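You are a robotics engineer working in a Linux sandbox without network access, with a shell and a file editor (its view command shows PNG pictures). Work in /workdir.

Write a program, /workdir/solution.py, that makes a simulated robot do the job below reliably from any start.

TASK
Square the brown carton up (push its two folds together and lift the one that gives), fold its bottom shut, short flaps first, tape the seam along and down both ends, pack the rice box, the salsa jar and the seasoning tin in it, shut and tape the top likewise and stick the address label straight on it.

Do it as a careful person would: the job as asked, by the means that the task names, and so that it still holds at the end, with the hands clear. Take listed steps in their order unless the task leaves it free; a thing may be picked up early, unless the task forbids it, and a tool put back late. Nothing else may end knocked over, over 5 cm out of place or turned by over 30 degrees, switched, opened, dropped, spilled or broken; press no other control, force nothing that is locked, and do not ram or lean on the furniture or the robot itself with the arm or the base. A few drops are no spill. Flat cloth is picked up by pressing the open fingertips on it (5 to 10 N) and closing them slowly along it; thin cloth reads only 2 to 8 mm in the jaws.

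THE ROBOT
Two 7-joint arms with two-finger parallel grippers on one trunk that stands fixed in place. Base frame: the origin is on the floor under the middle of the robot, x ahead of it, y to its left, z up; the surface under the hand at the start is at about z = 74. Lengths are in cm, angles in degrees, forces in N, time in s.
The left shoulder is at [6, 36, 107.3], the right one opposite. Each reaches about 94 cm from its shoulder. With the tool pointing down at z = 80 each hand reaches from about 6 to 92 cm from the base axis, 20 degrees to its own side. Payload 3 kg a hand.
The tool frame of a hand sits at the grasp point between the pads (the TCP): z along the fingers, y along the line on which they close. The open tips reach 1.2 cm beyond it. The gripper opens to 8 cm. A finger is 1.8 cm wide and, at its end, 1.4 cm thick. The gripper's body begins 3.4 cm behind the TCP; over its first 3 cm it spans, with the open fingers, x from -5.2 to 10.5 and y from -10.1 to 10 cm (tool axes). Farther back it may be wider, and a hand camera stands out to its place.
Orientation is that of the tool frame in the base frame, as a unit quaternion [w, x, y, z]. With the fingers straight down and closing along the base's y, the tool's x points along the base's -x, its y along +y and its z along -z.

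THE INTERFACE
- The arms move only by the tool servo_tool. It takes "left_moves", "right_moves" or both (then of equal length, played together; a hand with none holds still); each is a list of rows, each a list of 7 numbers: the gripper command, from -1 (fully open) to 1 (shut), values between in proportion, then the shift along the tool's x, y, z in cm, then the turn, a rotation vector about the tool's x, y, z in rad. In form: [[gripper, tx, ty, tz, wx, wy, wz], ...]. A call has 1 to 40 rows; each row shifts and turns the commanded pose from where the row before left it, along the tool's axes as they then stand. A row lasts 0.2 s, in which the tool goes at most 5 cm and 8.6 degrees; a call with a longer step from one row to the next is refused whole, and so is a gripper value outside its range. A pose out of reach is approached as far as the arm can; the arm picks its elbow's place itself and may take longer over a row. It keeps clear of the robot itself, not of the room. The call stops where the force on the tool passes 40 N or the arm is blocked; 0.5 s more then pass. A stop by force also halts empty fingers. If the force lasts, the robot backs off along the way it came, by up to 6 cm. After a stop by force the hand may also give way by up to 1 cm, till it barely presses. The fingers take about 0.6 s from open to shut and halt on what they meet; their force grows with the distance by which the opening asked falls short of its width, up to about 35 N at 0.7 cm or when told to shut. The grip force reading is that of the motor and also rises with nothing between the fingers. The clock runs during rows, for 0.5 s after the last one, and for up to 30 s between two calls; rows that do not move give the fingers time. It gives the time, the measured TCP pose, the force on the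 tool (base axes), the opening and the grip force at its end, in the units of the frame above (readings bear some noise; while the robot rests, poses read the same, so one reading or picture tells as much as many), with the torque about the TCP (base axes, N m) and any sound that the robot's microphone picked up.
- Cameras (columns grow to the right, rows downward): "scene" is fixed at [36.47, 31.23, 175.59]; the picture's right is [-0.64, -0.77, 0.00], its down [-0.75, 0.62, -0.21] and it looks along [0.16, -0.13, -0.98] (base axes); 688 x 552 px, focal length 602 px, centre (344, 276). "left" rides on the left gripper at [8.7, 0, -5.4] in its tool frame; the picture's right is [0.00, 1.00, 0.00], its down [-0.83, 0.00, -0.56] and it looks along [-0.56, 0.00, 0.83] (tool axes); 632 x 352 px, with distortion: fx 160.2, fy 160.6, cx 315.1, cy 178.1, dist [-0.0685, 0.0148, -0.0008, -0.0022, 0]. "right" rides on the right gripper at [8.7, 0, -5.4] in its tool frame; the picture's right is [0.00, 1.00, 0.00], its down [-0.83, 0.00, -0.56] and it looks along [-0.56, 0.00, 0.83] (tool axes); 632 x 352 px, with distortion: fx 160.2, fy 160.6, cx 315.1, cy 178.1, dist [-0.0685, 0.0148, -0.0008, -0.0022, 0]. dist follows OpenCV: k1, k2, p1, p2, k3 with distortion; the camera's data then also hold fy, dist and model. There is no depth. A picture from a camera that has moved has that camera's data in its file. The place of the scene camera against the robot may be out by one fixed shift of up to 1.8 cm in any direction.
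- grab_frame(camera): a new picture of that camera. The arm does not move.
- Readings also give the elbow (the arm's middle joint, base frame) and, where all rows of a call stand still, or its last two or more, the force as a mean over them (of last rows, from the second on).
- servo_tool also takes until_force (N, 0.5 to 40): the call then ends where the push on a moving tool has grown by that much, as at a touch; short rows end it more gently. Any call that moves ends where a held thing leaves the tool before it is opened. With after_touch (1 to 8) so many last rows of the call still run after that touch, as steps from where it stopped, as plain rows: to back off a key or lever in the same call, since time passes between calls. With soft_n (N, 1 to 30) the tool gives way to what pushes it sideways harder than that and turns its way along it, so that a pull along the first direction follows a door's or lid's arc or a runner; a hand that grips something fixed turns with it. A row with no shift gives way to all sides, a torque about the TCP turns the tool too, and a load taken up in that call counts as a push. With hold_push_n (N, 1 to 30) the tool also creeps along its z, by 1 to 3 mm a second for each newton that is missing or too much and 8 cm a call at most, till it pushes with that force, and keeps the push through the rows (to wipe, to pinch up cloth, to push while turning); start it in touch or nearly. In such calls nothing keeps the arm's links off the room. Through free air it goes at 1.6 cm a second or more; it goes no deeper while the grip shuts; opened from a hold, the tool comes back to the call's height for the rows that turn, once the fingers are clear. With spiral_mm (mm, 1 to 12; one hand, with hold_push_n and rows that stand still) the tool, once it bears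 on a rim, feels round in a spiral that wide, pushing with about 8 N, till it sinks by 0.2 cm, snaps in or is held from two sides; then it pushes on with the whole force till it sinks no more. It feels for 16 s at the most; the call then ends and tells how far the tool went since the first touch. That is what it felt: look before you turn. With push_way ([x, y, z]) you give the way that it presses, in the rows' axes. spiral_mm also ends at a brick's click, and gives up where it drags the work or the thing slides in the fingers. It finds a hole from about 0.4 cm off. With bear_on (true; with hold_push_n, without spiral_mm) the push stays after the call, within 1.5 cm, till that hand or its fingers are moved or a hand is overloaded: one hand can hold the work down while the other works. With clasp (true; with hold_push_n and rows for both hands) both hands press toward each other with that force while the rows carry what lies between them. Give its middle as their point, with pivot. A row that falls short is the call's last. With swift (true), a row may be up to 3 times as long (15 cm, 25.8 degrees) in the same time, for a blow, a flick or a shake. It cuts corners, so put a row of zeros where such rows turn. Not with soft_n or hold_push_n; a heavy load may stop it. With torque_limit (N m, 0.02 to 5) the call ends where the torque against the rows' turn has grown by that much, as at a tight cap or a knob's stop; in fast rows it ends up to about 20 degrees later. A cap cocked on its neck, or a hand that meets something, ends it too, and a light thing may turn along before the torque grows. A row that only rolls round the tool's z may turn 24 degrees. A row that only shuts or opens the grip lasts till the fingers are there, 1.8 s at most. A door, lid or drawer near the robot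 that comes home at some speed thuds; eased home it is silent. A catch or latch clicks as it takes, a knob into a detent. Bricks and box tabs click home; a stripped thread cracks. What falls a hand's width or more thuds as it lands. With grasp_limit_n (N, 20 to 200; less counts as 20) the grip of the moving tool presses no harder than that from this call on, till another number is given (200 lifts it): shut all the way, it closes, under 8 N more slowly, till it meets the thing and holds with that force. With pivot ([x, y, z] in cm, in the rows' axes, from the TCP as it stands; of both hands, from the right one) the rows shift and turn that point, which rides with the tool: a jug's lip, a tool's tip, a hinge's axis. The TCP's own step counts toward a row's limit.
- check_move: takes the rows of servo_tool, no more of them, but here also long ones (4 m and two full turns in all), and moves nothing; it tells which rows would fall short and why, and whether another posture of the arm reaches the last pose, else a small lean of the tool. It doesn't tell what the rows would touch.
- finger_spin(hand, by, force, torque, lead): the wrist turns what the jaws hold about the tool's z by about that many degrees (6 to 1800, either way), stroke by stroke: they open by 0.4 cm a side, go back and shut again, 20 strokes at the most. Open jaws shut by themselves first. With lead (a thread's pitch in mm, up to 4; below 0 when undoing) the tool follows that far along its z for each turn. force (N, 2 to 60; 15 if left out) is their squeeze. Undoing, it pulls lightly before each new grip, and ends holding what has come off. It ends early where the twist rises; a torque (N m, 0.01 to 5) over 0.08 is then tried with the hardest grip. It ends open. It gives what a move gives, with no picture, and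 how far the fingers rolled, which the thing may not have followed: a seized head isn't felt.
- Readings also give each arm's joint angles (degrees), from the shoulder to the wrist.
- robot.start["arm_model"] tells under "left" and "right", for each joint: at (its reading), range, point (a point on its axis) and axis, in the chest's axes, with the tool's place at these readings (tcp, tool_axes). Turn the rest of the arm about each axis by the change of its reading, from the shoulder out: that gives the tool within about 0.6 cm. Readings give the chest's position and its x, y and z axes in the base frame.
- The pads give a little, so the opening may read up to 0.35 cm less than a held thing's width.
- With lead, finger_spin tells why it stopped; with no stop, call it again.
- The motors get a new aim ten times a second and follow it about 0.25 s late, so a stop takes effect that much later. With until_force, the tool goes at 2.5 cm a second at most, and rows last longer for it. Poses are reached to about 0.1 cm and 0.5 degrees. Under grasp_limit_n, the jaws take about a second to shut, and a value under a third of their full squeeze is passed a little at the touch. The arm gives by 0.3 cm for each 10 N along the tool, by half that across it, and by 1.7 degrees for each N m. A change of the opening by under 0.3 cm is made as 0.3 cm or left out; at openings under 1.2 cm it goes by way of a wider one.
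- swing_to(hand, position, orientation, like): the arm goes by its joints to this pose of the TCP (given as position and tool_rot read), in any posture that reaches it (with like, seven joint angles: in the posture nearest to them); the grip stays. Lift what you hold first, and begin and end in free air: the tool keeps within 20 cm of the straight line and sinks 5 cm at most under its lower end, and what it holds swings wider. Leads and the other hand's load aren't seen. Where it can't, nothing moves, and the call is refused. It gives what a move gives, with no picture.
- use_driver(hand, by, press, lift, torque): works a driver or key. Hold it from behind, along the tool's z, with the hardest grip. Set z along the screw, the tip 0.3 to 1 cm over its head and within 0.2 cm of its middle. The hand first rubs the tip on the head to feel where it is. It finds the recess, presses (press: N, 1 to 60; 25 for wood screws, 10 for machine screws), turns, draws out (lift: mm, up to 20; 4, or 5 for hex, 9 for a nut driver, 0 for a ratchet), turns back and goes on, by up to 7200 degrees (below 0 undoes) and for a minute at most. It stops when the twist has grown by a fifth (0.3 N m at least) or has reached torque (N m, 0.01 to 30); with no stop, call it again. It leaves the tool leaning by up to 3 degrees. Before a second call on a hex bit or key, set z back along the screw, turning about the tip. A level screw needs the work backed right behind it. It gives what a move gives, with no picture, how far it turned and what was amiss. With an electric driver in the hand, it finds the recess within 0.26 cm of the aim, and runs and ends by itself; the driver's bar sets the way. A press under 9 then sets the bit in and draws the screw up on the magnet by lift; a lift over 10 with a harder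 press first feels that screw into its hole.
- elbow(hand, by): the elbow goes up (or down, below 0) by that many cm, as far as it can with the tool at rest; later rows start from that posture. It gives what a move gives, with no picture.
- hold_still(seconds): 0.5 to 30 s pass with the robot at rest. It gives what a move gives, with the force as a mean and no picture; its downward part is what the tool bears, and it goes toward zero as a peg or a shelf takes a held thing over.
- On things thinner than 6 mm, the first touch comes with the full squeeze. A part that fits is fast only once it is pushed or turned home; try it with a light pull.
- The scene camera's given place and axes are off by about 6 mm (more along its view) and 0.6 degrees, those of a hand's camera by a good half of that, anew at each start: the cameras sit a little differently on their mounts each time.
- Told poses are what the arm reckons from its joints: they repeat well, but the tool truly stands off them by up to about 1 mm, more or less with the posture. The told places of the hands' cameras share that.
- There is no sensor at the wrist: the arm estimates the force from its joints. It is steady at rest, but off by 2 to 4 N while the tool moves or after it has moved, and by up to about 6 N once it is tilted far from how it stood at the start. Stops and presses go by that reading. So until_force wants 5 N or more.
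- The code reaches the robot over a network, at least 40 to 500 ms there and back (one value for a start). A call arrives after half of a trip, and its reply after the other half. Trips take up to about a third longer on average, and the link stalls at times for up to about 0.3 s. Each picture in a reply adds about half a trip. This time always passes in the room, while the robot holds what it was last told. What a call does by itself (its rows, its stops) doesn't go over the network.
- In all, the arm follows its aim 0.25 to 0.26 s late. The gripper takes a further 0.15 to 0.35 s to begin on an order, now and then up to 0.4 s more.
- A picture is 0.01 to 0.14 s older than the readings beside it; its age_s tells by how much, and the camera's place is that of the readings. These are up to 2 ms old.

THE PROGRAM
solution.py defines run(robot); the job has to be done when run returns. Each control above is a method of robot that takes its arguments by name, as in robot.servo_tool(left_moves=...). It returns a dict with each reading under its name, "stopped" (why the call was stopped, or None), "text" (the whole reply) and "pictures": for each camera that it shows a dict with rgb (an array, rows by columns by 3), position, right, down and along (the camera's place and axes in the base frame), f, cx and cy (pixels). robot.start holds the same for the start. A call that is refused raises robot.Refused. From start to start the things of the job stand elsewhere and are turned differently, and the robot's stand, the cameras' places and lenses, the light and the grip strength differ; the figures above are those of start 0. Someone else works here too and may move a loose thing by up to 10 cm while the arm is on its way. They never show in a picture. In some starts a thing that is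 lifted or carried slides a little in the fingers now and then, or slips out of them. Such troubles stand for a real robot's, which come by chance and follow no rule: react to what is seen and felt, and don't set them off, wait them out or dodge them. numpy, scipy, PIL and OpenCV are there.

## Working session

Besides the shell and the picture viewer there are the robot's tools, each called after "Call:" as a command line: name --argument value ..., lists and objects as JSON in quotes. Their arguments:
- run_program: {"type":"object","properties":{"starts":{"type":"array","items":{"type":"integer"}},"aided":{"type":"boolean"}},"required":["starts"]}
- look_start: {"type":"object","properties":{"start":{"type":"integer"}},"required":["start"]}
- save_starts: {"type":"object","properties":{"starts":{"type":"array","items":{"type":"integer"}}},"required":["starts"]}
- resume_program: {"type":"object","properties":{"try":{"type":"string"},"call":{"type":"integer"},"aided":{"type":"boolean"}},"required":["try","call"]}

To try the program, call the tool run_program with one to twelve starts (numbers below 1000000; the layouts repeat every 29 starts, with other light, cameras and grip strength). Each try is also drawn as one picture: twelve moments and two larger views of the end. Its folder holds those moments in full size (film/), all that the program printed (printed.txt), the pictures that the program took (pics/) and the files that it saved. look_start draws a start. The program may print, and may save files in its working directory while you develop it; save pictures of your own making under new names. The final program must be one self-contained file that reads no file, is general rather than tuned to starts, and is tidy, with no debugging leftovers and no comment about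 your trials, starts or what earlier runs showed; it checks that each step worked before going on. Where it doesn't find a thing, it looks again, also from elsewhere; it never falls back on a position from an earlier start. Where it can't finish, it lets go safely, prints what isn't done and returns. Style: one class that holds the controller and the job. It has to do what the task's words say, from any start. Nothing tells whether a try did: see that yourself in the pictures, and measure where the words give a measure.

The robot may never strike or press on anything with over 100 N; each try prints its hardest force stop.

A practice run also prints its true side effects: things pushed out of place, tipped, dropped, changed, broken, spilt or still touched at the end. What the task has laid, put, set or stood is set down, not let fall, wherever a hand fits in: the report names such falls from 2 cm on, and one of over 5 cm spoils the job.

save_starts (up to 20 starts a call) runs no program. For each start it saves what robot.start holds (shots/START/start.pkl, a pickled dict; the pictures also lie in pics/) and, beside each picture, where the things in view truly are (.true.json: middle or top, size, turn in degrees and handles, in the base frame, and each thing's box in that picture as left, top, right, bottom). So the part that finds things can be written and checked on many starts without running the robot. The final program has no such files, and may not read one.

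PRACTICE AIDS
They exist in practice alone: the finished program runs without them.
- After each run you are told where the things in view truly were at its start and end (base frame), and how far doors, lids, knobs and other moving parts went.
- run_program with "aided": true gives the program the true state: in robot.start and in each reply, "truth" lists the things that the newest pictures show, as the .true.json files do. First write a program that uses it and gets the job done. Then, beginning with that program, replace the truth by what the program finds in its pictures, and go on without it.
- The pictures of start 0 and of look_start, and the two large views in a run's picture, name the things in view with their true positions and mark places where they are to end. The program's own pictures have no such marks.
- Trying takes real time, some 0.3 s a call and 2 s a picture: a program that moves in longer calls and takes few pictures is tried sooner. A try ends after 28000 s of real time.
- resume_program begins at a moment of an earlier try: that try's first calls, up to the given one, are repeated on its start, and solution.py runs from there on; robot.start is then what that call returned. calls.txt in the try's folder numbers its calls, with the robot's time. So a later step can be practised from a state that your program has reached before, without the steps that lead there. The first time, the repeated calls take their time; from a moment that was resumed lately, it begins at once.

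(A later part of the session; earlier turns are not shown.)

Call:
run_program --starts '[2024,2025,2026,2027,2028,2029,2030,2031,2032,2033,2034,2035]' --aided false

```text
start 2024: the program ran to its end; ended at 1462 s after 826 calls; force stops 0; side effects: none; picture: runs/104_start2024/film.png
truly, at the start (base frame, cm): rice box middle [68.8, 39.2, 77.6], turned 45.0 degrees; brown carton inside top [56.3, 19.9, 82.3], turned -93.0 degrees; salsa jar middle [59.4, -12.9, 77.5], turned -101.0 degrees; seasoning tin middle [55.4, 38.4, 77.7], turned -75.0 degrees; address label middle [82.0, 38.7, 81.5], turned -78.0 degrees; brown carton left bottom flap middle [52.2, 23.7, 74.8], turned to 0.0 degrees (shut 90.0, open 0.0); brown carton left wall middle [60.9, 23.2, 74.8], turned to 2.0 degrees (shut 90.0, open 0.0); brown carton front bottom flap middle [51.6, 20.2, 74.2], turned to 0.0 degrees (shut 90.0, open 0.0); brown carton back wall middle [59.8, 3.7, 75.1], turned to 178.0 degrees (shut 90.0, open 0.0); brown carton back bottom flap middle [50.7, 4.2, 75.1], turned to 0.0 degrees (shut 90.0, open 0.0); brown carton back top flap middle [68.9, 3.2, 75.1], turned to 0.0 degrees (shut 90.0, open 0.0); brown carton left top flap middle [69.6, 22.7, 74.8], turned to 0.0 degrees (shut 90.0, open 0.0); brown carton front top flap middle [69.8, 19.2, 74.2], turned to 0.0 degrees (shut 90.0, open 0.0); red tape gun middle [67.5, -26.3, 76.9], turned 12.0 degrees; label feeder middle [84.5, 39.3, 77.7], turned -78.0 degrees
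truly, at the end (base frame, cm): brown carton middle [55.1, 15.4, 79.2], turned 14.0 degrees; address label middle [52.5, 19.4, 79.2], turned 39.0 degrees; brown carton front top flap middle [56.1, 11.4, 84.3], turned to 90.0 degrees (shut 90.0, open 0.0); brown carton back top flap middle [58.7, 3.6, 84.3], turned to 89.4 degrees (shut 90.0, open 0.0); brown carton left top flap middle [50.0, 5.8, 83.9], turned to 89.7 degrees (shut 90.0, open 0.0); brown carton back wall middle [59.7, -0.4, 79.2], turned to 92.3 degrees (shut 90.0, open 0.0); brown carton right top flap middle [64.8, 9.2, 83.9], turned to 89.7 degrees (shut 90.0, open 0.0); brown carton left wall middle [46.0, 4.7, 79.2], turned to 87.7 degrees (shut 90.0, open 0.0); red tape gun middle [67.4, -26.4, 76.9], turned 13.0 degrees; brown carton right wall middle [68.7, 10.3, 79.2], turned to 87.7 degrees (shut 90.0, open 0.0)
truly, parts that move: brown carton left bottom flap turns from 90 (shut) to 0 (open) degrees: 0 at the start, 0 to 160.3 on the way, 89.7 at the end; brown carton left wall turns from 90 (shut) to 0 (open) degrees: 2 at the start, 2 to 135 on the way, 87.7 at the end; brown carton front bottom flap turns from 90 (shut) to 0 (open) degrees: 0 at the start, 0 to 90.3 on the way, 90 at the end; brown carton back wall turns from 90 (shut) to 0 (open) degrees: 178 at the start, 45 to 178 on the way, 92.3 at the end; brown carton back bottom flap turns from 90 (shut) to 0 (open) degrees: 0 at the start, 0 to 90.3 on the way, 90 at the end; brown carton back top flap turns from 90 (shut) to 0 (open) degrees: 0 at the start, -43 to 90 on the way, 89.4 at the end; brown carton left top flap turns from 90 (shut) to 0 (open) degrees: 0 at the start, -83.1 to 94.2 on the way, 89.7 at the end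; brown carton front top flap turns from 90 (shut) to 0 (open) degrees: 0 at the start, -42.3 to 90 on the way, 90 at the end
FAILED 15 lay the label on it it does not look done
11@341:stopped in row 3 (left hand): the held thing left the tool;  | 11@352:notdone | 15@547:notdone | 15@601:notdone | 15@658:notdone | 15@712:notdone | 15@766:notdone | 15@824:notdone

start 2025: the program ran to its end; ended at 1018 s after 621 calls; force stops 0; side effects: none; picture: runs/104_start2025/film.png
truly, at the start (base frame, cm): rice box middle [38.1, 49.1, 77.6], turned 136.0 degrees; brown carton inside top [39.9, 23.8, 82.3], turned -96.0 degrees; salsa jar middle [37.1, -7.0, 77.5], turned -84.0 degrees; seasoning tin middle [40.8, 39.8, 77.7], turned 17.0 degrees; address label middle [47.2, 51.2, 81.5], turned -52.0 degrees; brown carton back wall middle [42.5, 7.4, 75.1], turned to 178.0 degrees (shut 90.0, open 0.0); label feeder middle [49.2, 52.8, 77.7], turned -52.0 degrees; brown carton back bottom flap middle [33.4, 8.4, 75.1], turned to 0.0 degrees (shut 90.0, open 0.0); brown carton back top flap middle [51.6, 6.4, 75.1], turned to 0.0 degrees (shut 90.0, open 0.0); red tape gun middle [58.4, -13.2, 76.9], turned 30.0 degrees; brown carton front bottom flap middle [35.2, 24.3, 74.2], turned to 0.0 degrees (shut 90.0, open 0.0); brown carton front top flap middle [53.4, 22.2, 74.2], turned to 0.0 degrees (shut 90.0, open 0.0); brown carton left wall middle [44.7, 26.8, 74.8], turned to 2.0 degrees (shut 90.0, open 0.0); brown carton left bottom flap middle [36.0, 27.7, 74.8], turned to 0.0 degrees (shut 90.0, open 0.0); brown carton left top flap middle [53.4, 25.8, 74.8], turned to 0.0 degrees (shut 90.0, open 0.0)
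truly, at the end (base frame, cm): brown carton middle [46.8, 23.2, 79.2], turned 18.0 degrees; address label middle [48.7, 19.5, 84.5], turned -72.0 degrees; brown carton front top flap middle [48.0, 19.3, 84.3], turned to 90.0 degrees (shut 90.0, open 0.0); brown carton back top flap middle [51.1, 11.6, 84.3], turned to 89.6 degrees (shut 90.0, open 0.0); brown carton left top flap middle [42.3, 13.3, 83.9], turned to 89.7 degrees (shut 90.0, open 0.0); brown carton back wall middle [52.3, 7.8, 79.2], turned to 92.3 degrees (shut 90.0, open 0.0); brown carton right top flap middle [56.9, 17.6, 83.9], turned to 89.7 degrees (shut 90.0, open 0.0); red tape gun middle [58.5, -12.9, 76.9], turned 31.0 degrees; brown carton left wall middle [38.4, 11.9, 79.2], turned to 87.7 degrees (shut 90.0, open 0.0); label feeder middle [49.2, 52.8, 77.7], turned -52.0 degrees; brown carton right wall middle [60.7, 19.0, 79.2], turned to 87.7 degrees (shut 90.0, open 0.0); leaflet middle [76.3, 25.3, 87.3], turned -76.0 degrees
truly, parts that move: brown carton back wall turns from 90 (shut) to 0 (open) degrees: 178 at the start, 45 to 178 on the way, 92.3 at the end; brown carton back bottom flap turns from 90 (shut) to 0 (open) degrees: 0 at the start, 0 to 90.3 on the way, 90 at the end; brown carton back top flap turns from 90 (shut) to 0 (open) degrees: 0 at the start, -41.9 to 90 on the way, 89.6 at the end; brown carton front bottom flap turns from 90 (shut) to 0 (open) degrees: 0 at the start, 0 to 90.3 on the way, 90 at the end; brown carton front top flap turns from 90 (shut) to 0 (open) degrees: 0 at the start, -42.9 to 90 on the way, 90 at the end; brown carton left wall turns from 90 (shut) to 0 (open) degrees: 2 at the start, 2 to 135 on the way, 87.7 at the end; brown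 carton left bottom flap turns from 90 (shut) to 0 (open) degrees: 0 at the start, 0 to 162.4 on the way, 89.7 at the end; brown carton left top flap turns from 90 (shut) to 0 (open) degrees: 0 at the start, -83.3 to 90.8 on the way, 89.7 at the end
all done
11@344:stopped in row 3 (left hand): the held thing left the tool;  | 11@355:notdone

start 2026: the program ran to its end; ended at 923 s after 514 calls; force stops 0; side effects: none; picture: runs/104_start2026/film.png
truly, at the start (base frame, cm): brown carton middle [56.5, 19.0, 74.2], turned -90.0 degrees; rice box middle [44.1, 41.6, 77.6], turned 166.0 degrees; brown carton inside top [52.0, 19.0, 82.3], turned -90.0 degrees; salsa jar middle [46.0, -14.8, 77.5], turned -90.0 degrees; seasoning tin middle [44.0, 50.2, 77.7], turned 0.0 degrees; address label middle [67.0, 48.0, 81.5], turned -90.0 degrees; brown carton back wall middle [56.5, 3.0, 75.1], turned to 178.0 degrees (shut 90.0, open 0.0); brown carton back top flap middle [65.6, 3.0, 75.1], turned to 0.0 degrees (shut 90.0, open 0.0); brown carton back bottom flap middle [47.4, 3.0, 75.1], turned to 0.0 degrees (shut 90.0, open 0.0); red tape gun middle [60.4, -23.1, 76.9], turned 10.0 degrees; label feeder middle [69.6, 48.0, 77.7], turned -90.0 degrees; brown carton front top flap middle [65.6, 19.0, 74.2], turned to 0.0 degrees (shut 90.0, open 0.0); brown carton left bottom flap middle [47.8, 22.5, 74.8], turned to 0.0 degrees (shut 90.0, open 0.0); brown carton left wall middle [56.5, 22.5, 74.8], turned to 2.0 degrees (shut 90.0, open 0.0); brown carton front bottom flap middle [47.4, 19.0, 74.2], turned to 0.0 degrees (shut 90.0, open 0.0); brown carton left top flap middle [65.2, 22.5, 74.8], turned to 0.0 degrees (shut 90.0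, open 0.0)
truly, at the end (base frame, cm): brown carton middle [53.7, 19.9, 79.2], turned 11.0 degrees; address label middle [54.8, 15.8, 84.5], turned -78.0 degrees; brown carton front top flap middle [54.5, 15.9, 84.3], turned to 90.0 degrees (shut 90.0, open 0.0); brown carton back top flap middle [56.7, 8.0, 84.3], turned to 89.8 degrees (shut 90.0, open 0.0); brown carton left top flap middle [48.1, 10.6, 83.9], turned to 89.7 degrees (shut 90.0, open 0.0); brown carton right top flap middle [63.1, 13.3, 83.9], turned to 89.7 degrees (shut 90.0, open 0.0); brown carton back wall middle [57.5, 4.0, 79.2], turned to 92.3 degrees (shut 90.0, open 0.0); red tape gun middle [60.6, -22.9, 76.9], turned 11.0 degrees; brown carton left wall middle [44.1, 9.7, 79.2], turned to 87.7 degrees (shut 90.0, open 0.0); brown carton right wall middle [67.0, 14.2, 79.2], turned to 87.7 degrees (shut 90.0, open 0.0); label feeder middle [69.6, 48.0, 77.7], turned -90.0 degrees
truly, parts that move: brown carton back wall turns from 90 (shut) to 0 (open) degrees: 178 at the start, 45 to 178 on the way, 92.3 at the end; brown carton back top flap turns from 90 (shut) to 0 (open) degrees: 0 at the start, -42.7 to 90.2 on the way, 89.8 at the end; brown carton back bottom flap turns from 90 (shut) to 0 (open) degrees: 0 at the start, 0 to 90.3 on the way, 90 at the end; brown carton front top flap turns from 90 (shut) to 0 (open) degrees: 0 at the start, -43 to 90.2 on the way, 90 at the end; brown carton left bottom flap turns from 90 (shut) to 0 (open) degrees: 0 at the start, 0 to 162.1 on the way, 89.7 at the end; brown carton left wall turns from 90 (shut) to 0 (open) degrees: 2 at the start, 2 to 135 on the way, 87.7 at the end; brown carton front bottom flap turns from 90 (shut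) to 0 (open) degrees: 0 at the start, 0 to 90.3 on the way, 90 at the end; brown carton left top flap turns from 90 (shut) to 0 (open) degrees: 0 at the start, -83.1 to 93.8 on the way, 89.7 at the end
all done

start 2027: the program ran to its end; ended at 1005 s after 552 calls; force stops 0; side effects: none; picture: runs/104_start2027/film.png
truly, at the start (base frame, cm): rice box middle [48.1, 52.9, 77.6], turned -84.0 degrees; brown carton inside top [57.9, 25.5, 82.3], turned -96.0 degrees; salsa jar middle [39.7, -4.8, 77.5], turned 30.0 degrees; seasoning tin middle [42.4, 31.6, 77.7], turned -136.0 degrees; address label middle [59.8, 47.0, 81.5], turned -98.0 degrees; brown carton back bottom flap middle [51.5, 10.1, 75.1], turned to 0.0 degrees (shut 90.0, open 0.0); brown carton back wall middle [60.6, 9.1, 75.1], turned to 178.0 degrees (shut 90.0, open 0.0); brown carton back top flap middle [69.6, 8.1, 75.1], turned to 0.0 degrees (shut 90.0, open 0.0); brown carton front bottom flap middle [53.3, 26.0, 74.2], turned to 0.0 degrees (shut 90.0, open 0.0); label feeder middle [62.4, 46.7, 77.7], turned -98.0 degrees; brown carton left bottom flap middle [54.1, 29.5, 74.8], turned to 0.0 degrees (shut 90.0, open 0.0); brown carton left wall middle [62.8, 28.5, 74.8], turned to 2.0 degrees (shut 90.0, open 0.0); red tape gun middle [64.2, -20.7, 76.9], turned 0.0 degrees; brown carton front top flap middle [71.4, 23.9, 74.2], turned to 0.0 degrees (shut 90.0, open 0.0); brown carton left top flap middle [71.5, 27.5, 74.8], turned to 0.0 degrees (shut 90.0, open 0.0)
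truly, at the end (base frame, cm): brown carton middle [47.3, 25.7, 79.2], turned 16.0 degrees; address label middle [48.7, 21.4, 84.5], turned -73.0 degrees; brown carton front top flap middle [48.5, 21.8, 84.3], turned to 90.0 degrees (shut 90.0, open 0.0); brown carton back top flap middle [51.4, 14.1, 84.3], turned to 89.8 degrees (shut 90.0, open 0.0); brown carton left top flap middle [42.6, 15.9, 83.9], turned to 89.7 degrees (shut 90.0, open 0.0); brown carton right top flap middle [57.3, 19.9, 83.9], turned to 89.7 degrees (shut 90.0, open 0.0); brown carton back wall middle [52.6, 10.2, 79.2], turned to 92.3 degrees (shut 90.0, open 0.0); brown carton left wall middle [38.7, 14.6, 79.2], turned to 87.7 degrees (shut 90.0, open 0.0); label feeder middle [62.3, 46.7, 77.7], turned -98.0 degrees; brown carton right wall middle [61.2, 21.2, 79.2], turned to 87.7 degrees (shut 90.0, open 0.0); red tape gun middle [64.4, -20.7, 76.9], turned 1.0 degrees
truly, parts that move: brown carton back bottom flap turns from 90 (shut) to 0 (open) degrees: 0 at the start, 0 to 90.3 on the way, 90 at the end; brown carton back wall turns from 90 (shut) to 0 (open) degrees: 178 at the start, 45 to 178 on the way, 92.3 at the end; brown carton back top flap turns from 90 (shut) to 0 (open) degrees: 0 at the start, -42.5 to 90.2 on the way, 89.8 at the end; brown carton front bottom flap turns from 90 (shut) to 0 (open) degrees: 0 at the start, 0 to 90.3 on the way, 90 at the end; brown carton left bottom flap turns from 90 (shut) to 0 (open) degrees: 0 at the start, 0 to 164.1 on the way, 89.7 at the end; brown carton left wall turns from 90 (shut) to 0 (open) degrees: 2 at the start, 2 to 135 on the way, 87.7 at the end; brown carton front top flap turns from 90 (shut) to 0 (open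) degrees: 0 at the start, -43 to 90.2 on the way, 90 at the end; brown carton left top flap turns from 90 (shut) to 0 (open) degrees: 0 at the start, -83.3 to 95.6 on the way, 89.7 at the end
all done

start 2028: the program ran to its end; ended at 1125 s after 545 calls; force stops 0; side effects: none; picture: runs/104_start2028/film.png
truly, at the start (base frame, cm): rice box middle [64.1, 55.9, 77.6], turned 50.0 degrees; brown carton inside top [70.6, 28.2, 82.3], turned -117.0 degrees; salsa jar middle [59.4, -3.1, 77.5], turned -30.0 degrees; seasoning tin middle [55.4, 49.3, 77.7], turned 81.0 degrees; address label middle [77.8, 50.6, 81.5], turned -125.0 degrees; brown carton right bottom flap middle [57.9, 12.7, 74.5], turned to -0.0 degrees (shut 90.0, open 0.0); brown carton back wall middle [67.3, 11.9, 75.1], turned to 178.0 degrees (shut 90.0, open 0.0); brown carton back bottom flap middle [59.2, 16.1, 75.1], turned to 0.0 degrees (shut 90.0, open 0.0); brown carton back top flap middle [75.5, 7.8, 75.1], turned to 0.0 degrees (shut 90.0, open 0.0); brown carton front bottom flap middle [66.4, 30.3, 74.2], turned to 0.0 degrees (shut 90.0, open 0.0); brown carton front top flap middle [82.7, 22.1, 74.2], turned to 0.0 degrees (shut 90.0, open 0.0); red tape gun middle [81.5, -24.3, 76.9], turned 5.0 degrees; brown carton left wall middle [76.1, 29.3, 74.8], turned to 2.0 degrees (shut 90.0, open 0.0); brown carton left bottom flap middle [68.3, 33.3, 74.8], turned to 0.0 degrees (shut 90.0, open 0.0); brown carton left top flap middle [83.9, 25.4, 74.8], turned to 0.0 degrees (shut 90.0, open 0.0)
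truly, at the end (base frame, cm): brown carton middle [57.3, 15.4, 79.2], turned 13.0 degrees; address label middle [58.4, 11.4, 84.5], turned -76.0 degrees; brown carton front top flap middle [58.2, 11.4, 84.3], turned to 90.0 degrees (shut 90.0, open 0.0); brown carton back top flap middle [60.6, 3.5, 84.3], turned to 89.5 degrees (shut 90.0, open 0.0); brown carton left top flap middle [51.9, 6.0, 83.9], turned to 89.7 degrees (shut 90.0, open 0.0); brown carton right top flap middle [66.9, 9.0, 83.9], turned to 89.7 degrees (shut 90.0, open 0.0); brown carton back wall middle [61.5, -0.4, 79.2], turned to 92.3 degrees (shut 90.0, open 0.0); brown carton left wall middle [48.0, 4.9, 79.2], turned to 87.7 degrees (shut 90.0, open 0.0); brown carton right wall middle [70.8, 10.0, 79.2], turned to 87.7 degrees (shut 90.0, open 0.0)
truly, parts that move: brown carton right bottom flap turns from 90 (shut) to 0 (open) degrees: -0 at the start, -0 to 159.7 on the way, 89.7 at the end; brown carton back wall turns from 90 (shut) to 0 (open) degrees: 178 at the start, 45 to 178 on the way, 92.3 at the end; brown carton back bottom flap turns from 90 (shut) to 0 (open) degrees: 0 at the start, 0 to 90.3 on the way, 90 at the end; brown carton back top flap turns from 90 (shut) to 0 (open) degrees: 0 at the start, -42.3 to 90.1 on the way, 89.5 at the end; brown carton front bottom flap turns from 90 (shut) to 0 (open) degrees: 0 at the start, 0 to 90.3 on the way, 90 at the end; brown carton front top flap turns from 90 (shut) to 0 (open) degrees: 0 at the start, -42.2 to 90 on the way, 90 at the end; brown carton left wall turns from 90 (shut) to 0 (open) degrees: 2 at the start, 2 to 135 on the way, 87.7 at the end; brown carton left bottom flap turns from 90 (shut) to 0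 (open) degrees: 0 at the start, 0 to 161.5 on the way, 89.7 at the end
all done
6@205:check the right hand fell short | 6@205:the right hand fell short

start 2029: the program ran to its end; ended at 1043 s after 557 calls; force stops 0; side effects: seasoning tin was let fall 3 cm into its place; picture: runs/104_start2029/film.png
truly, at the start (base frame, cm): rice box middle [50.7, 58.5, 77.6], turned -49.0 degrees; brown carton inside top [47.0, 24.0, 82.3], turned -90.0 degrees; salsa jar middle [41.0, -9.8, 77.5], turned -90.0 degrees; seasoning tin middle [65.2, 42.9, 77.7], turned -22.0 degrees; address label middle [62.0, 53.0, 81.5], turned -90.0 degrees; brown carton back bottom flap middle [42.4, 8.0, 75.1], turned to 0.0 degrees (shut 90.0, open 0.0); brown carton back wall middle [51.5, 8.0, 75.1], turned to 178.0 degrees (shut 90.0, open 0.0); brown carton back top flap middle [60.6, 8.0, 75.1], turned to 0.0 degrees (shut 90.0, open 0.0); brown carton front bottom flap middle [42.4, 24.0, 74.2], turned to 0.0 degrees (shut 90.0, open 0.0); brown carton left bottom flap middle [42.7, 27.5, 74.8], turned to 0.0 degrees (shut 90.0, open 0.0); brown carton left wall middle [51.5, 27.5, 74.8], turned to 2.0 degrees (shut 90.0, open 0.0); red tape gun middle [55.4, -18.1, 76.9], turned 10.0 degrees; label feeder middle [64.6, 53.0, 77.7], turned -90.0 degrees; brown carton front top flap middle [60.6, 24.0, 74.2], turned to 0.0 degrees (shut 90.0, open 0.0); brown carton left top flap middle [60.2, 27.5, 74.8], turned to 0.0 degrees (shut 90.0, open 0.0)
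truly, at the end (base frame, cm): brown carton middle [53.5, 19.6, 79.2], turned 10.0 degrees; address label middle [54.5, 15.6, 84.5], turned -79.0 degrees; brown carton front top flap middle [54.2, 15.6, 84.3], turned to 90.0 degrees (shut 90.0, open 0.0); brown carton back top flap middle [56.3, 7.7, 84.3], turned to 89.8 degrees (shut 90.0, open 0.0); brown carton left top flap middle [47.8, 10.4, 83.9], turned to 89.7 degrees (shut 90.0, open 0.0); brown carton back wall middle [57.1, 3.7, 79.2], turned to 92.3 degrees (shut 90.0, open 0.0); brown carton right top flap middle [62.8, 12.9, 83.9], turned to 89.7 degrees (shut 90.0, open 0.0); red tape gun middle [55.2, -17.9, 76.9], turned 10.0 degrees; brown carton left wall middle [43.8, 9.5, 79.2], turned to 87.7 degrees (shut 90.0, open 0.0); brown carton right wall middle [66.8, 13.7, 79.2], turned to 87.7 degrees (shut 90.0, open 0.0); label feeder middle [64.6, 53.0, 77.7], turned -90.0 degrees
truly, parts that move: brown carton back bottom flap turns from 90 (shut) to 0 (open) degrees: 0 at the start, 0 to 90.3 on the way, 90 at the end; brown carton back wall turns from 90 (shut) to 0 (open) degrees: 178 at the start, 45 to 178 on the way, 92.3 at the end; brown carton back top flap turns from 90 (shut) to 0 (open) degrees: 0 at the start, -43.5 to 90.2 on the way, 89.8 at the end; brown carton front bottom flap turns from 90 (shut) to 0 (open) degrees: 0 at the start, 0 to 90.3 on the way, 90 at the end; brown carton left bottom flap turns from 90 (shut) to 0 (open) degrees: 0 at the start, 0 to 161.6 on the way, 89.7 at the end; brown carton left wall turns from 90 (shut) to 0 (open) degrees: 2 at the start, 2 to 135 on the way, 87.7 at the end; brown carton front top flap turns from 90 (shut) to 0 (open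) degrees: 0 at the start, -43.8 to 90.2 on the way, 90 at the end; brown carton left top flap turns from 90 (shut) to 0 (open) degrees: 0 at the start, -83.5 to 92.3 on the way, 89.7 at the end
all done
11@274:stopped in row 6 (left hand): the held thing left the tool;  | 11@286:notdone

start 2030: the program ran to its end; ended at 1401 s after 798 calls; force stops 0; side effects: none; picture: runs/104_start2030/film.png
truly, at the start (base frame, cm): brown carton middle [46.5, 24.0, 74.2], turned -90.0 degrees; rice box middle [39.5, 56.7, 77.6], turned 18.0 degrees; brown carton inside top [42.0, 24.0, 82.3], turned -90.0 degrees; salsa jar middle [36.0, -9.8, 77.5], turned -90.0 degrees; seasoning tin middle [43.1, 47.5, 77.7], turned 86.0 degrees; address label middle [57.0, 53.0, 81.5], turned -90.0 degrees; label feeder middle [59.6, 53.0, 77.7], turned -90.0 degrees; brown carton back bottom flap middle [37.4, 8.0, 75.1], turned to 0.0 degrees (shut 90.0, open 0.0); brown carton back wall middle [46.5, 8.0, 75.1], turned to 178.0 degrees (shut 90.0, open 0.0); brown carton back top flap middle [55.6, 8.0, 75.1], turned to 0.0 degrees (shut 90.0, open 0.0); brown carton left wall middle [46.5, 27.5, 74.8], turned to 2.0 degrees (shut 90.0, open 0.0); brown carton left bottom flap middle [37.7, 27.5, 74.8], turned to 0.0 degrees (shut 90.0, open 0.0); brown carton front bottom flap middle [37.4, 24.0, 74.2], turned to 0.0 degrees (shut 90.0, open 0.0); brown carton left top flap middle [55.2, 27.5, 74.8], turned to 0.0 degrees (shut 90.0, open 0.0); red tape gun middle [50.4, -18.1, 76.9], turned 10.0 degrees; brown carton front top flap middle [55.6, 24.0, 74.2], turned to 0.0 degrees (shut 90.0, open 0.0)
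truly, at the end (base frame, cm): brown carton middle [46.6, 25.5, 79.2], turned 19.0 degrees; address label middle [48.4, 24.5, 84.5], turned -47.0 degrees; brown carton front top flap middle [48.0, 21.6, 84.3], turned to 90.1 degrees (shut 90.0, open 0.0); brown carton back top flap middle [51.3, 14.1, 84.3], turned to 89.8 degrees (shut 90.0, open 0.0); brown carton left top flap middle [42.4, 15.5, 83.9], turned to 89.8 degrees (shut 90.0, open 0.0); brown carton right top flap middle [56.9, 20.2, 83.9], turned to 89.8 degrees (shut 90.0, open 0.0); brown carton back wall middle [52.7, 10.2, 79.2], turned to 92.3 degrees (shut 90.0, open 0.0); red tape gun middle [50.3, -17.8, 76.9], turned 11.0 degrees; brown carton left wall middle [38.6, 14.0, 79.2], turned to 87.7 degrees (shut 90.0, open 0.0); brown carton right wall middle [60.7, 21.7, 79.2], turned to 87.7 degrees (shut 90.0, open 0.0); label feeder middle [59.6, 53.0, 77.7], turned -90.0 degrees
truly, parts that move: brown carton back bottom flap turns from 90 (shut) to 0 (open) degrees: 0 at the start, 0 to 90.3 on the way, 90 at the end; brown carton back wall turns from 90 (shut) to 0 (open) degrees: 178 at the start, 45 to 178 on the way, 92.3 at the end; brown carton back top flap turns from 90 (shut) to 0 (open) degrees: 0 at the start, -42.5 to 90.3 on the way, 89.8 at the end; brown carton left wall turns from 90 (shut) to 0 (open) degrees: 2 at the start, 2 to 135 on the way, 87.7 at the end; brown carton left bottom flap turns from 90 (shut) to 0 (open) degrees: 0 at the start, 0 to 163 on the way, 89.7 at the end; brown carton front bottom flap turns from 90 (shut) to 0 (open) degrees: 0 at the start, 0 to 90.3 on the way, 90 at the end; brown carton left top flap turns from 90 (shut) to 0 (open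) degrees: 0 at the start, -82.5 to 95.4 on the way, 89.8 at the end; brown carton front top flap turns from 90 (shut) to 0 (open) degrees: 0 at the start, -41.5 to 90.3 on the way, 90.1 at the end
FAILED 15 lay the label on it it does not look done
4@147:notdone | 15@536:notdone | 15@588:notdone | 15@642:notdone | 15@694:notdone | 15@747:notdone | 15@798:notdone

start 2031: the program ran to its end; ended at 579 s after 283 calls; force stops 0; side effects: none; picture: runs/104_start2031/film.png
truly, at the start (base frame, cm): rice box middle [46.9, 48.3, 77.6], turned 131.0 degrees; brown carton inside top [41.6, 17.4, 82.3], turned -10.0 degrees; salsa jar middle [30.0, 1.6, 77.5], turned -140.0 degrees; seasoning tin middle [38.2, 55.1, 77.7], turned -91.0 degrees; address label middle [61.8, 52.5, 81.5], turned -94.0 degrees; brown carton back bottom flap middle [56.5, 10.0, 75.1], turned to 0.0 degrees (shut 90.0, open 0.0); brown carton front bottom flap middle [40.8, 12.8, 74.2], turned to 0.0 degrees (shut 90.0, open 0.0); brown carton left bottom flap middle [37.4, 13.8, 74.8], turned to 0.0 degrees (shut 90.0, open 0.0); brown carton back wall middle [58.1, 19.0, 75.1], turned to 178.0 degrees (shut 90.0, open 0.0); brown carton left wall middle [38.9, 22.4, 74.8], turned to 2.0 degrees (shut 90.0, open 0.0); red tape gun middle [54.2, -11.0, 76.9], turned 21.0 degrees; brown carton back top flap middle [59.7, 27.9, 75.1], turned to 0.0 degrees (shut 90.0, open 0.0); brown carton front top flap middle [44.0, 30.7, 74.2], turned to 0.0 degrees (shut 90.0, open 0.0); brown carton left top flap middle [40.4, 31.0, 74.8], turned to 0.0 degrees (shut 90.0, open 0.0); label feeder middle [64.4, 52.3, 77.7], turned -94.0 degrees; leaflet middle [83.3,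 19.6, 87.3], turned -93.0 degrees
truly, at the end (base frame, cm): rice box middle [49.6, 41.8, 77.6], turned 131.0 degrees; brown carton inside top [41.6, 17.4, 82.3], turned -10.0 degrees; salsa jar middle [30.0, 1.6, 77.5], turned -140.0 degrees; seasoning tin middle [38.2, 55.1, 77.7], turned -91.0 degrees; address label middle [61.8, 52.5, 81.5], turned -94.0 degrees; red tape gun middle [54.2, -11.0, 76.9], turned 21.0 degrees; brown carton left top flap middle [40.4, 31.0, 74.8], turned to 0.0 degrees (shut 90.0, open 0.0); brown carton front top flap middle [44.0, 30.7, 74.2], turned to 0.0 degrees (shut 90.0, open 0.0); brown carton back bottom flap middle [56.5, 10.0, 75.1], turned to 0.0 degrees (shut 90.0, open 0.0); brown carton left wall middle [38.9, 22.4, 74.8], turned to 2.0 degrees (shut 90.0, open 0.0); brown carton front bottom flap middle [40.8, 12.8, 74.2], turned to 0.0 degrees (shut 90.0, open 0.0); brown carton back top flap middle [59.7, 27.9, 75.1], turned to 0.0 degrees (shut 90.0, open 0.0)
truly, parts that move: brown carton back bottom flap turns from 90 (shut) to 0 (open) degrees: 0 at the start, 0 to 0 on the way, 0 at the end; brown carton front bottom flap turns from 90 (shut) to 0 (open) degrees: 0 at the start, 0 to 0 on the way, 0 at the end; brown carton left bottom flap turns from 90 (shut) to 0 (open) degrees: 0 at the start, 0 to 0 on the way, 0 at the end; brown carton back wall turns from 90 (shut) to 0 (open) degrees: 178 at the start, 178 to 178 on the way, 178 at the end; brown carton left wall turns from 90 (shut) to 0 (open) degrees: 2 at the start, 2 to 2 on the way, 2 at the end; brown carton back top flap turns from 90 (shut) to 0 (open) degrees: 0 at the start, 0 to 0 on the way, 0 at the end; brown carton front top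 flap turns from 90 (shut) to 0 (open) degrees: 0 at the start, 0 to 0 on the way, 0 at the end; brown carton left top flap turns from 90 (shut) to 0 (open) degrees: 0 at the start, 0 to 0 on the way, 0 at the end
FAILED 1 square the carton up it is out of reach
1@33:it is out of reach | 1@50:notdone | 1@68:it is out of reach | 1@88:notdone | 1@119:it is out of reach | 1@142:notdone | 1@166:it is out of reach | 1@189:notdone

start 2032: the program ran to its end; ended at 970 s after 561 calls; force stops 0; side effects: none; picture: runs/104_start2032/film.png
truly, at the start (base frame, cm): rice box middle [58.7, 42.4, 77.6], turned 132.0 degrees; brown carton inside top [62.1, 18.0, 82.3], turned -80.0 degrees; salsa jar middle [55.0, -15.5, 77.5], turned -105.0 degrees; seasoning tin middle [74.2, 39.6, 77.7], turned 30.0 degrees; address label middle [75.3, 52.0, 81.5], turned -96.0 degrees; brown carton back bottom flap middle [60.4, 1.5, 75.1], turned to 0.0 degrees (shut 90.0, open 0.0); brown carton left bottom flap middle [57.3, 20.7, 74.8], turned to 0.0 degrees (shut 90.0, open 0.0); brown carton front bottom flap middle [57.5, 17.2, 74.2], turned to 0.0 degrees (shut 90.0, open 0.0); brown carton back wall middle [69.3, 3.1, 75.1], turned to 178.0 degrees (shut 90.0, open 0.0)
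truly, at the end (base frame, cm): brown carton middle [59.4, 22.3, 79.2], turned 2.0 degrees; address label middle [59.1, 18.0, 84.5], turned -87.0 degrees; brown carton front top flap middle [59.5, 18.2, 84.3], turned to 90.0 degrees (shut 90.0, open 0.0); brown carton left top flap middle [52.3, 14.0, 83.9], turned to 89.7 degrees (shut 90.0, open 0.0); brown carton back top flap middle [60.4, 10.1, 84.3], turned to 89.6 degrees (shut 90.0, open 0.0); brown carton right top flap middle [67.6, 14.3, 83.9], turned to 89.7 degrees (shut 90.0, open 0.0); brown carton back wall middle [60.5, 6.0, 79.2], turned to 92.3 degrees (shut 90.0, open 0.0); brown carton left wall middle [48.3, 13.7, 79.2], turned to 87.7 degrees (shut 90.0, open 0.0); brown carton front bottom flap middle [59.5, 18.2, 74.2], turned to 90.0 degrees (shut 90.0, open 0.0); brown carton right wall middle [71.6, 14.6, 79.2], turned to 87.7 degrees (shut 90.0, open 0.0)
truly, parts that move: brown carton back bottom flap turns from 90 (shut) to 0 (open) degrees: 0 at the start, 0 to 90.3 on the way, 90 at the end; brown carton left bottom flap turns from 90 (shut) to 0 (open) degrees: 0 at the start, 0 to 162.5 on the way, 89.7 at the end; brown carton front bottom flap turns from 90 (shut) to 0 (open) degrees: 0 at the start, 0 to 90.3 on the way, 90 at the end; brown carton back wall turns from 90 (shut) to 0 (open) degrees: 178 at the start, 45 to 178 on the way, 92.3 at the end; brown carton left wall turns from 90 (shut) to 0 (open) degrees: 2 at the start, 2 to 135 on the way, 87.7 at the end; brown carton left top flap turns from 90 (shut) to 0 (open) degrees: 0 at the start, -82.9 to 90 on the way, 89.7 at the end; brown carton front top flap turns from 90 (shut) to 0 (open) degrees: 0 at the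 start, -42.1 to 90 on the way, 90 at the end; brown carton back top flap turns from 90 (shut) to 0 (open) degrees: 0 at the start, -42.4 to 90 on the way, 89.6 at the end
all done
2@54:stopped in row 1 (left hand): the held thing left the tool;  | 2@66:notdone | 9@247:stopped in row 3 (left hand): the held thing left the tool;  | 9@258:notdone

start 2033: the program ran to its end; ended at 996 s after 544 calls; force stops 0; side effects: none; picture: runs/104_start2033/film.png
truly, at the start (base frame, cm): rice box middle [68.6, 59.7, 77.6], turned 41.0 degrees; brown carton inside top [67.0, 24.0, 82.3], turned -90.0 degrees; salsa jar middle [61.0, -9.8, 77.5], turned -90.0 degrees; seasoning tin middle [59.7, 42.1, 77.7], turned -154.0 degrees; address label middle [82.0, 53.0, 81.5], turned -90.0 degrees; brown carton back bottom flap middle [62.4, 8.0, 75.1], turned to 0.0 degrees (shut 90.0, open 0.0); brown carton back wall middle [71.5, 8.0, 75.1], turned to 178.0 degrees (shut 90.0, open 0.0); brown carton front bottom flap middle [62.4, 24.0, 74.2], turned to 0.0 degrees (shut 90.0, open 0.0); brown carton left bottom flap middle [62.8, 27.5, 74.8], turned to 0.0 degrees (shut 90.0, open 0.0); brown carton back top flap middle [80.6, 8.0, 75.1], turned to 0.0 degrees (shut 90.0, open 0.0); brown carton left wall middle [71.5, 27.5, 74.8], turned to 2.0 degrees (shut 90.0, open 0.0)
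truly, at the end (base frame, cm): brown carton middle [64.2, 10.4, 79.2], turned 0.0 degrees; address label middle [64.4, 6.2, 84.5], turned -89.0 degrees; brown carton front top flap middle [64.2, 6.3, 84.3], turned to 90.0 degrees (shut 90.0, open 0.0); brown carton back top flap middle [64.9, -1.9, 84.3], turned to 89.6 degrees (shut 90.0, open 0.0); brown carton left top flap middle [56.9, 2.3, 83.9], turned to 89.7 degrees (shut 90.0, open 0.0); brown carton back wall middle [64.9, -6.0, 79.2], turned to 92.3 degrees (shut 90.0, open 0.0); brown carton right top flap middle [72.2, 2.1, 83.9], turned to 89.7 degrees (shut 90.0, open 0.0); brown carton left wall middle [52.8, 2.1, 79.2], turned to 87.7 degrees (shut 90.0, open 0.0); red tape gun middle [75.5, -18.1, 76.9], turned 11.0 degrees; brown carton right wall middle [76.2, 2.3, 79.2], turned to 87.7 degrees (shut 90.0, open 0.0)
truly, parts that move: brown carton back bottom flap turns from 90 (shut) to 0 (open) degrees: 0 at the start, 0 to 90.3 on the way, 90 at the end; brown carton back wall turns from 90 (shut) to 0 (open) degrees: 178 at the start, 45 to 178 on the way, 92.3 at the end; brown carton front bottom flap turns from 90 (shut) to 0 (open) degrees: 0 at the start, 0 to 90.3 on the way, 90 at the end; brown carton left bottom flap turns from 90 (shut) to 0 (open) degrees: 0 at the start, 0 to 161.5 on the way, 89.7 at the end; brown carton back top flap turns from 90 (shut) to 0 (open) degrees: 0 at the start, -42.3 to 90 on the way, 89.6 at the end; brown carton left wall turns from 90 (shut) to 0 (open) degrees: 2 at the start, 2 to 135 on the way, 87.7 at the end; brown carton left top flap turns from 90 (shut) to 0 (open) degrees: 0 at the start, -83 to 92.1 on the way, 89.7 at the end;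 brown carton front top flap turns from 90 (shut) to 0 (open) degrees: 0 at the start, -41.9 to 90 on the way, 90 at the end
all done
6@168:check the left hand fell short | 6@168:the left hand fell short

start 2034: the program ran to its end; ended at 1408 s after 748 calls; force stops 0; side effects: none; picture: runs/104_start2034/film.png
truly, at the start (base frame, cm): brown carton middle [48.9, 13.7, 74.2], turned -10.0 degrees; rice box middle [50.9, 49.7, 77.6], turned 53.0 degrees; brown carton inside top [48.2, 9.3, 82.3], turned -10.0 degrees; salsa jar middle [46.5, -7.9, 77.5], turned -104.0 degrees; seasoning tin middle [47.1, 34.1, 77.7], turned -30.0 degrees; address label middle [66.6, 43.4, 81.5], turned -64.0 degrees; brown carton back bottom flap middle [63.2, 2.0, 75.1], turned to 0.0 degrees (shut 90.0, open 0.0); brown carton front bottom flap middle [47.4, 4.7, 74.2], turned to 0.0 degrees (shut 90.0, open 0.0); brown carton left bottom flap middle [44.0, 5.6, 74.8], turned to 0.0 degrees (shut 90.0, open 0.0); brown carton back wall middle [64.7, 11.0, 75.1], turned to 178.0 degrees (shut 90.0, open 0.0); brown carton left wall middle [45.5, 14.2, 74.8], turned to 2.0 degrees (shut 90.0, open 0.0); brown carton back top flap middle [66.2, 20.0, 75.1], turned to 0.0 degrees (shut 90.0, open 0.0); label feeder middle [68.9, 44.6, 77.7], turned -64.0 degrees; brown carton front top flap middle [50.5, 22.7, 74.2], turned to 0.0 degrees (shut 90.0, open 0.0); brown carton left top flap middle [46.9, 22.9, 74.8], turned to 0.0 degrees (shut 90.0, open 0.0); red tape gun middle [56.2, -27.2, 76.9], turned -3.0 degrees
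truly, at the end (base frame, cm): brown carton middle [49.3, 21.1, 79.2], turned 16.0 degrees; address label middle [50.2, 17.8, 84.6], turned -55.0 degrees; brown carton front top flap middle [50.4, 17.2, 84.3], turned to 90.0 degrees (shut 90.0, open 0.0); brown carton back top flap middle [53.3, 9.5, 84.3], turned to 89.4 degrees (shut 90.0, open 0.0); brown carton left top flap middle [44.5, 11.4, 83.9], turned to 89.7 degrees (shut 90.0, open 0.0); brown carton back wall middle [54.4, 5.5, 79.2], turned to 92.3 degrees (shut 90.0, open 0.0); brown carton right top flap middle [59.2, 15.3, 83.9], turned to 89.7 degrees (shut 90.0, open 0.0); brown carton left wall middle [40.6, 10.1, 79.2], turned to 87.7 degrees (shut 90.0, open 0.0); brown carton right wall middle [63.1, 16.5, 79.2], turned to 87.7 degrees (shut 90.0, open 0.0); red tape gun middle [56.2, -27.1, 76.9], turned -3.0 degrees; label feeder middle [69.0, 44.5, 77.7], turned -64.0 degrees
truly, parts that move: brown carton back bottom flap turns from 90 (shut) to 0 (open) degrees: 0 at the start, 0 to 90.3 on the way, 90 at the end; brown carton front bottom flap turns from 90 (shut) to 0 (open) degrees: 0 at the start, 0 to 90.3 on the way, 90 at the end; brown carton left bottom flap turns from 90 (shut) to 0 (open) degrees: 0 at the start, 0 to 162 on the way, 89.7 at the end; brown carton back wall turns from 90 (shut) to 0 (open) degrees: 178 at the start, 45 to 178 on the way, 92.3 at the end; brown carton left wall turns from 90 (shut) to 0 (open) degrees: 2 at the start, 2 to 135 on the way, 87.7 at the end; brown carton back top flap turns from 90 (shut) to 0 (open) degrees: 0 at the start, -42.2 to 90 on the way, 89.4 at the end; brown carton front top flap turns from 90 (shut) to 0 (open)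 degrees: 0 at the start, -42.7 to 90 on the way, 90 at the end; brown carton left top flap turns from 90 (shut) to 0 (open) degrees: 0 at the start, -82.9 to 92.2 on the way, 89.7 at the end
FAILED 15 lay the label on it it does not look done
6@203:check the right hand fell short | 6@203:the right hand fell short | 15@493:notdone | 15@543:notdone | 15@593:notdone | 15@645:notdone | 15@695:notdone | 15@748:notdone

start 2035: the program ran to its end; ended at 965 s after 557 calls; force stops 0; side effects: none; picture: runs/104_start2035/film.png
truly, at the start (base frame, cm): rice box middle [50.6, 33.9, 77.6], turned 177.0 degrees; brown carton inside top [52.0, 19.0, 82.3], turned -90.0 degrees; salsa jar middle [46.0, -14.8, 77.5], turned -90.0 degrees; seasoning tin middle [59.0, 56.3, 77.7], turned -115.0 degrees; address label middle [67.0, 48.0, 81.5], turned -90.0 degrees; brown carton back bottom flap middle [47.4, 3.0, 75.1], turned to 0.0 degrees (shut 90.0, open 0.0); brown carton back wall middle [56.5, 3.0, 75.1], turned to 178.0 degrees (shut 90.0, open 0.0); brown carton front bottom flap middle [47.4, 19.0, 74.2], turned to 0.0 degrees (shut 90.0, open 0.0); brown carton left bottom flap middle [47.8, 22.5, 74.8], turned to 0.0 degrees (shut 90.0, open 0.0); brown carton back top flap middle [65.6, 3.0, 75.1], turned to 0.0 degrees (shut 90.0, open 0.0); brown carton left wall middle [56.5, 22.5, 74.8], turned to 2.0 degrees (shut 90.0, open 0.0)
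truly, at the end (base frame, cm): brown carton middle [54.2, 19.8, 79.2], turned 9.0 degrees; address label middle [56.8, 13.7, 84.5], turned 11.0 degrees; brown carton front top flap middle [54.8, 15.8, 84.3], turned to 89.9 degrees (shut 90.0, open 0.0); brown carton back top flap middle [56.7, 7.7, 84.3], turned to 89.7 degrees (shut 90.0, open 0.0); brown carton left top flap middle [48.2, 10.7, 83.9], turned to 89.7 degrees (shut 90.0, open 0.0); brown carton back wall middle [57.3, 3.7, 79.2], turned to 92.3 degrees (shut 90.0, open 0.0); brown carton right top flap middle [63.3, 12.8, 83.9], turned to 89.7 degrees (shut 90.0, open 0.0); red tape gun middle [60.2, -22.9, 76.9], turned 11.0 degrees; brown carton left wall middle [44.2, 9.9, 79.2], turned to 87.7 degrees (shut 90.0, open 0.0); brown carton right wall middle [67.3, 13.6, 79.2], turned to 87.7 degrees (shut 90.0, open 0.0); label feeder middle [69.6, 48.0, 77.7], turned -90.0 degrees
truly, parts that move: brown carton back bottom flap turns from 90 (shut) to 0 (open) degrees: 0 at the start, 0 to 90.3 on the way, 90 at the end; brown carton back wall turns from 90 (shut) to 0 (open) degrees: 178 at the start, 45 to 178 on the way, 92.3 at the end; brown carton front bottom flap turns from 90 (shut) to 0 (open) degrees: 0 at the start, 0 to 90.3 on the way, 90 at the end; brown carton left bottom flap turns from 90 (shut) to 0 (open) degrees: 0 at the start, 0 to 162.3 on the way, 89.7 at the end; brown carton back top flap turns from 90 (shut) to 0 (open) degrees: 0 at the start, -42.4 to 90 on the way, 89.7 at the end; brown carton left wall turns from 90 (shut) to 0 (open) degrees: 2 at the start, 2 to 135 on the way, 87.7 at the end; brown carton left top flap turns from 90 (shut) to 0 (open) degrees: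 0 at the start, -83 to 91.7 on the way, 89.7 at the end; brown carton front top flap turns from 90 (shut) to 0 (open) degrees: 0 at the start, -43 to 90 on the way, 89.9 at the end
all done
```

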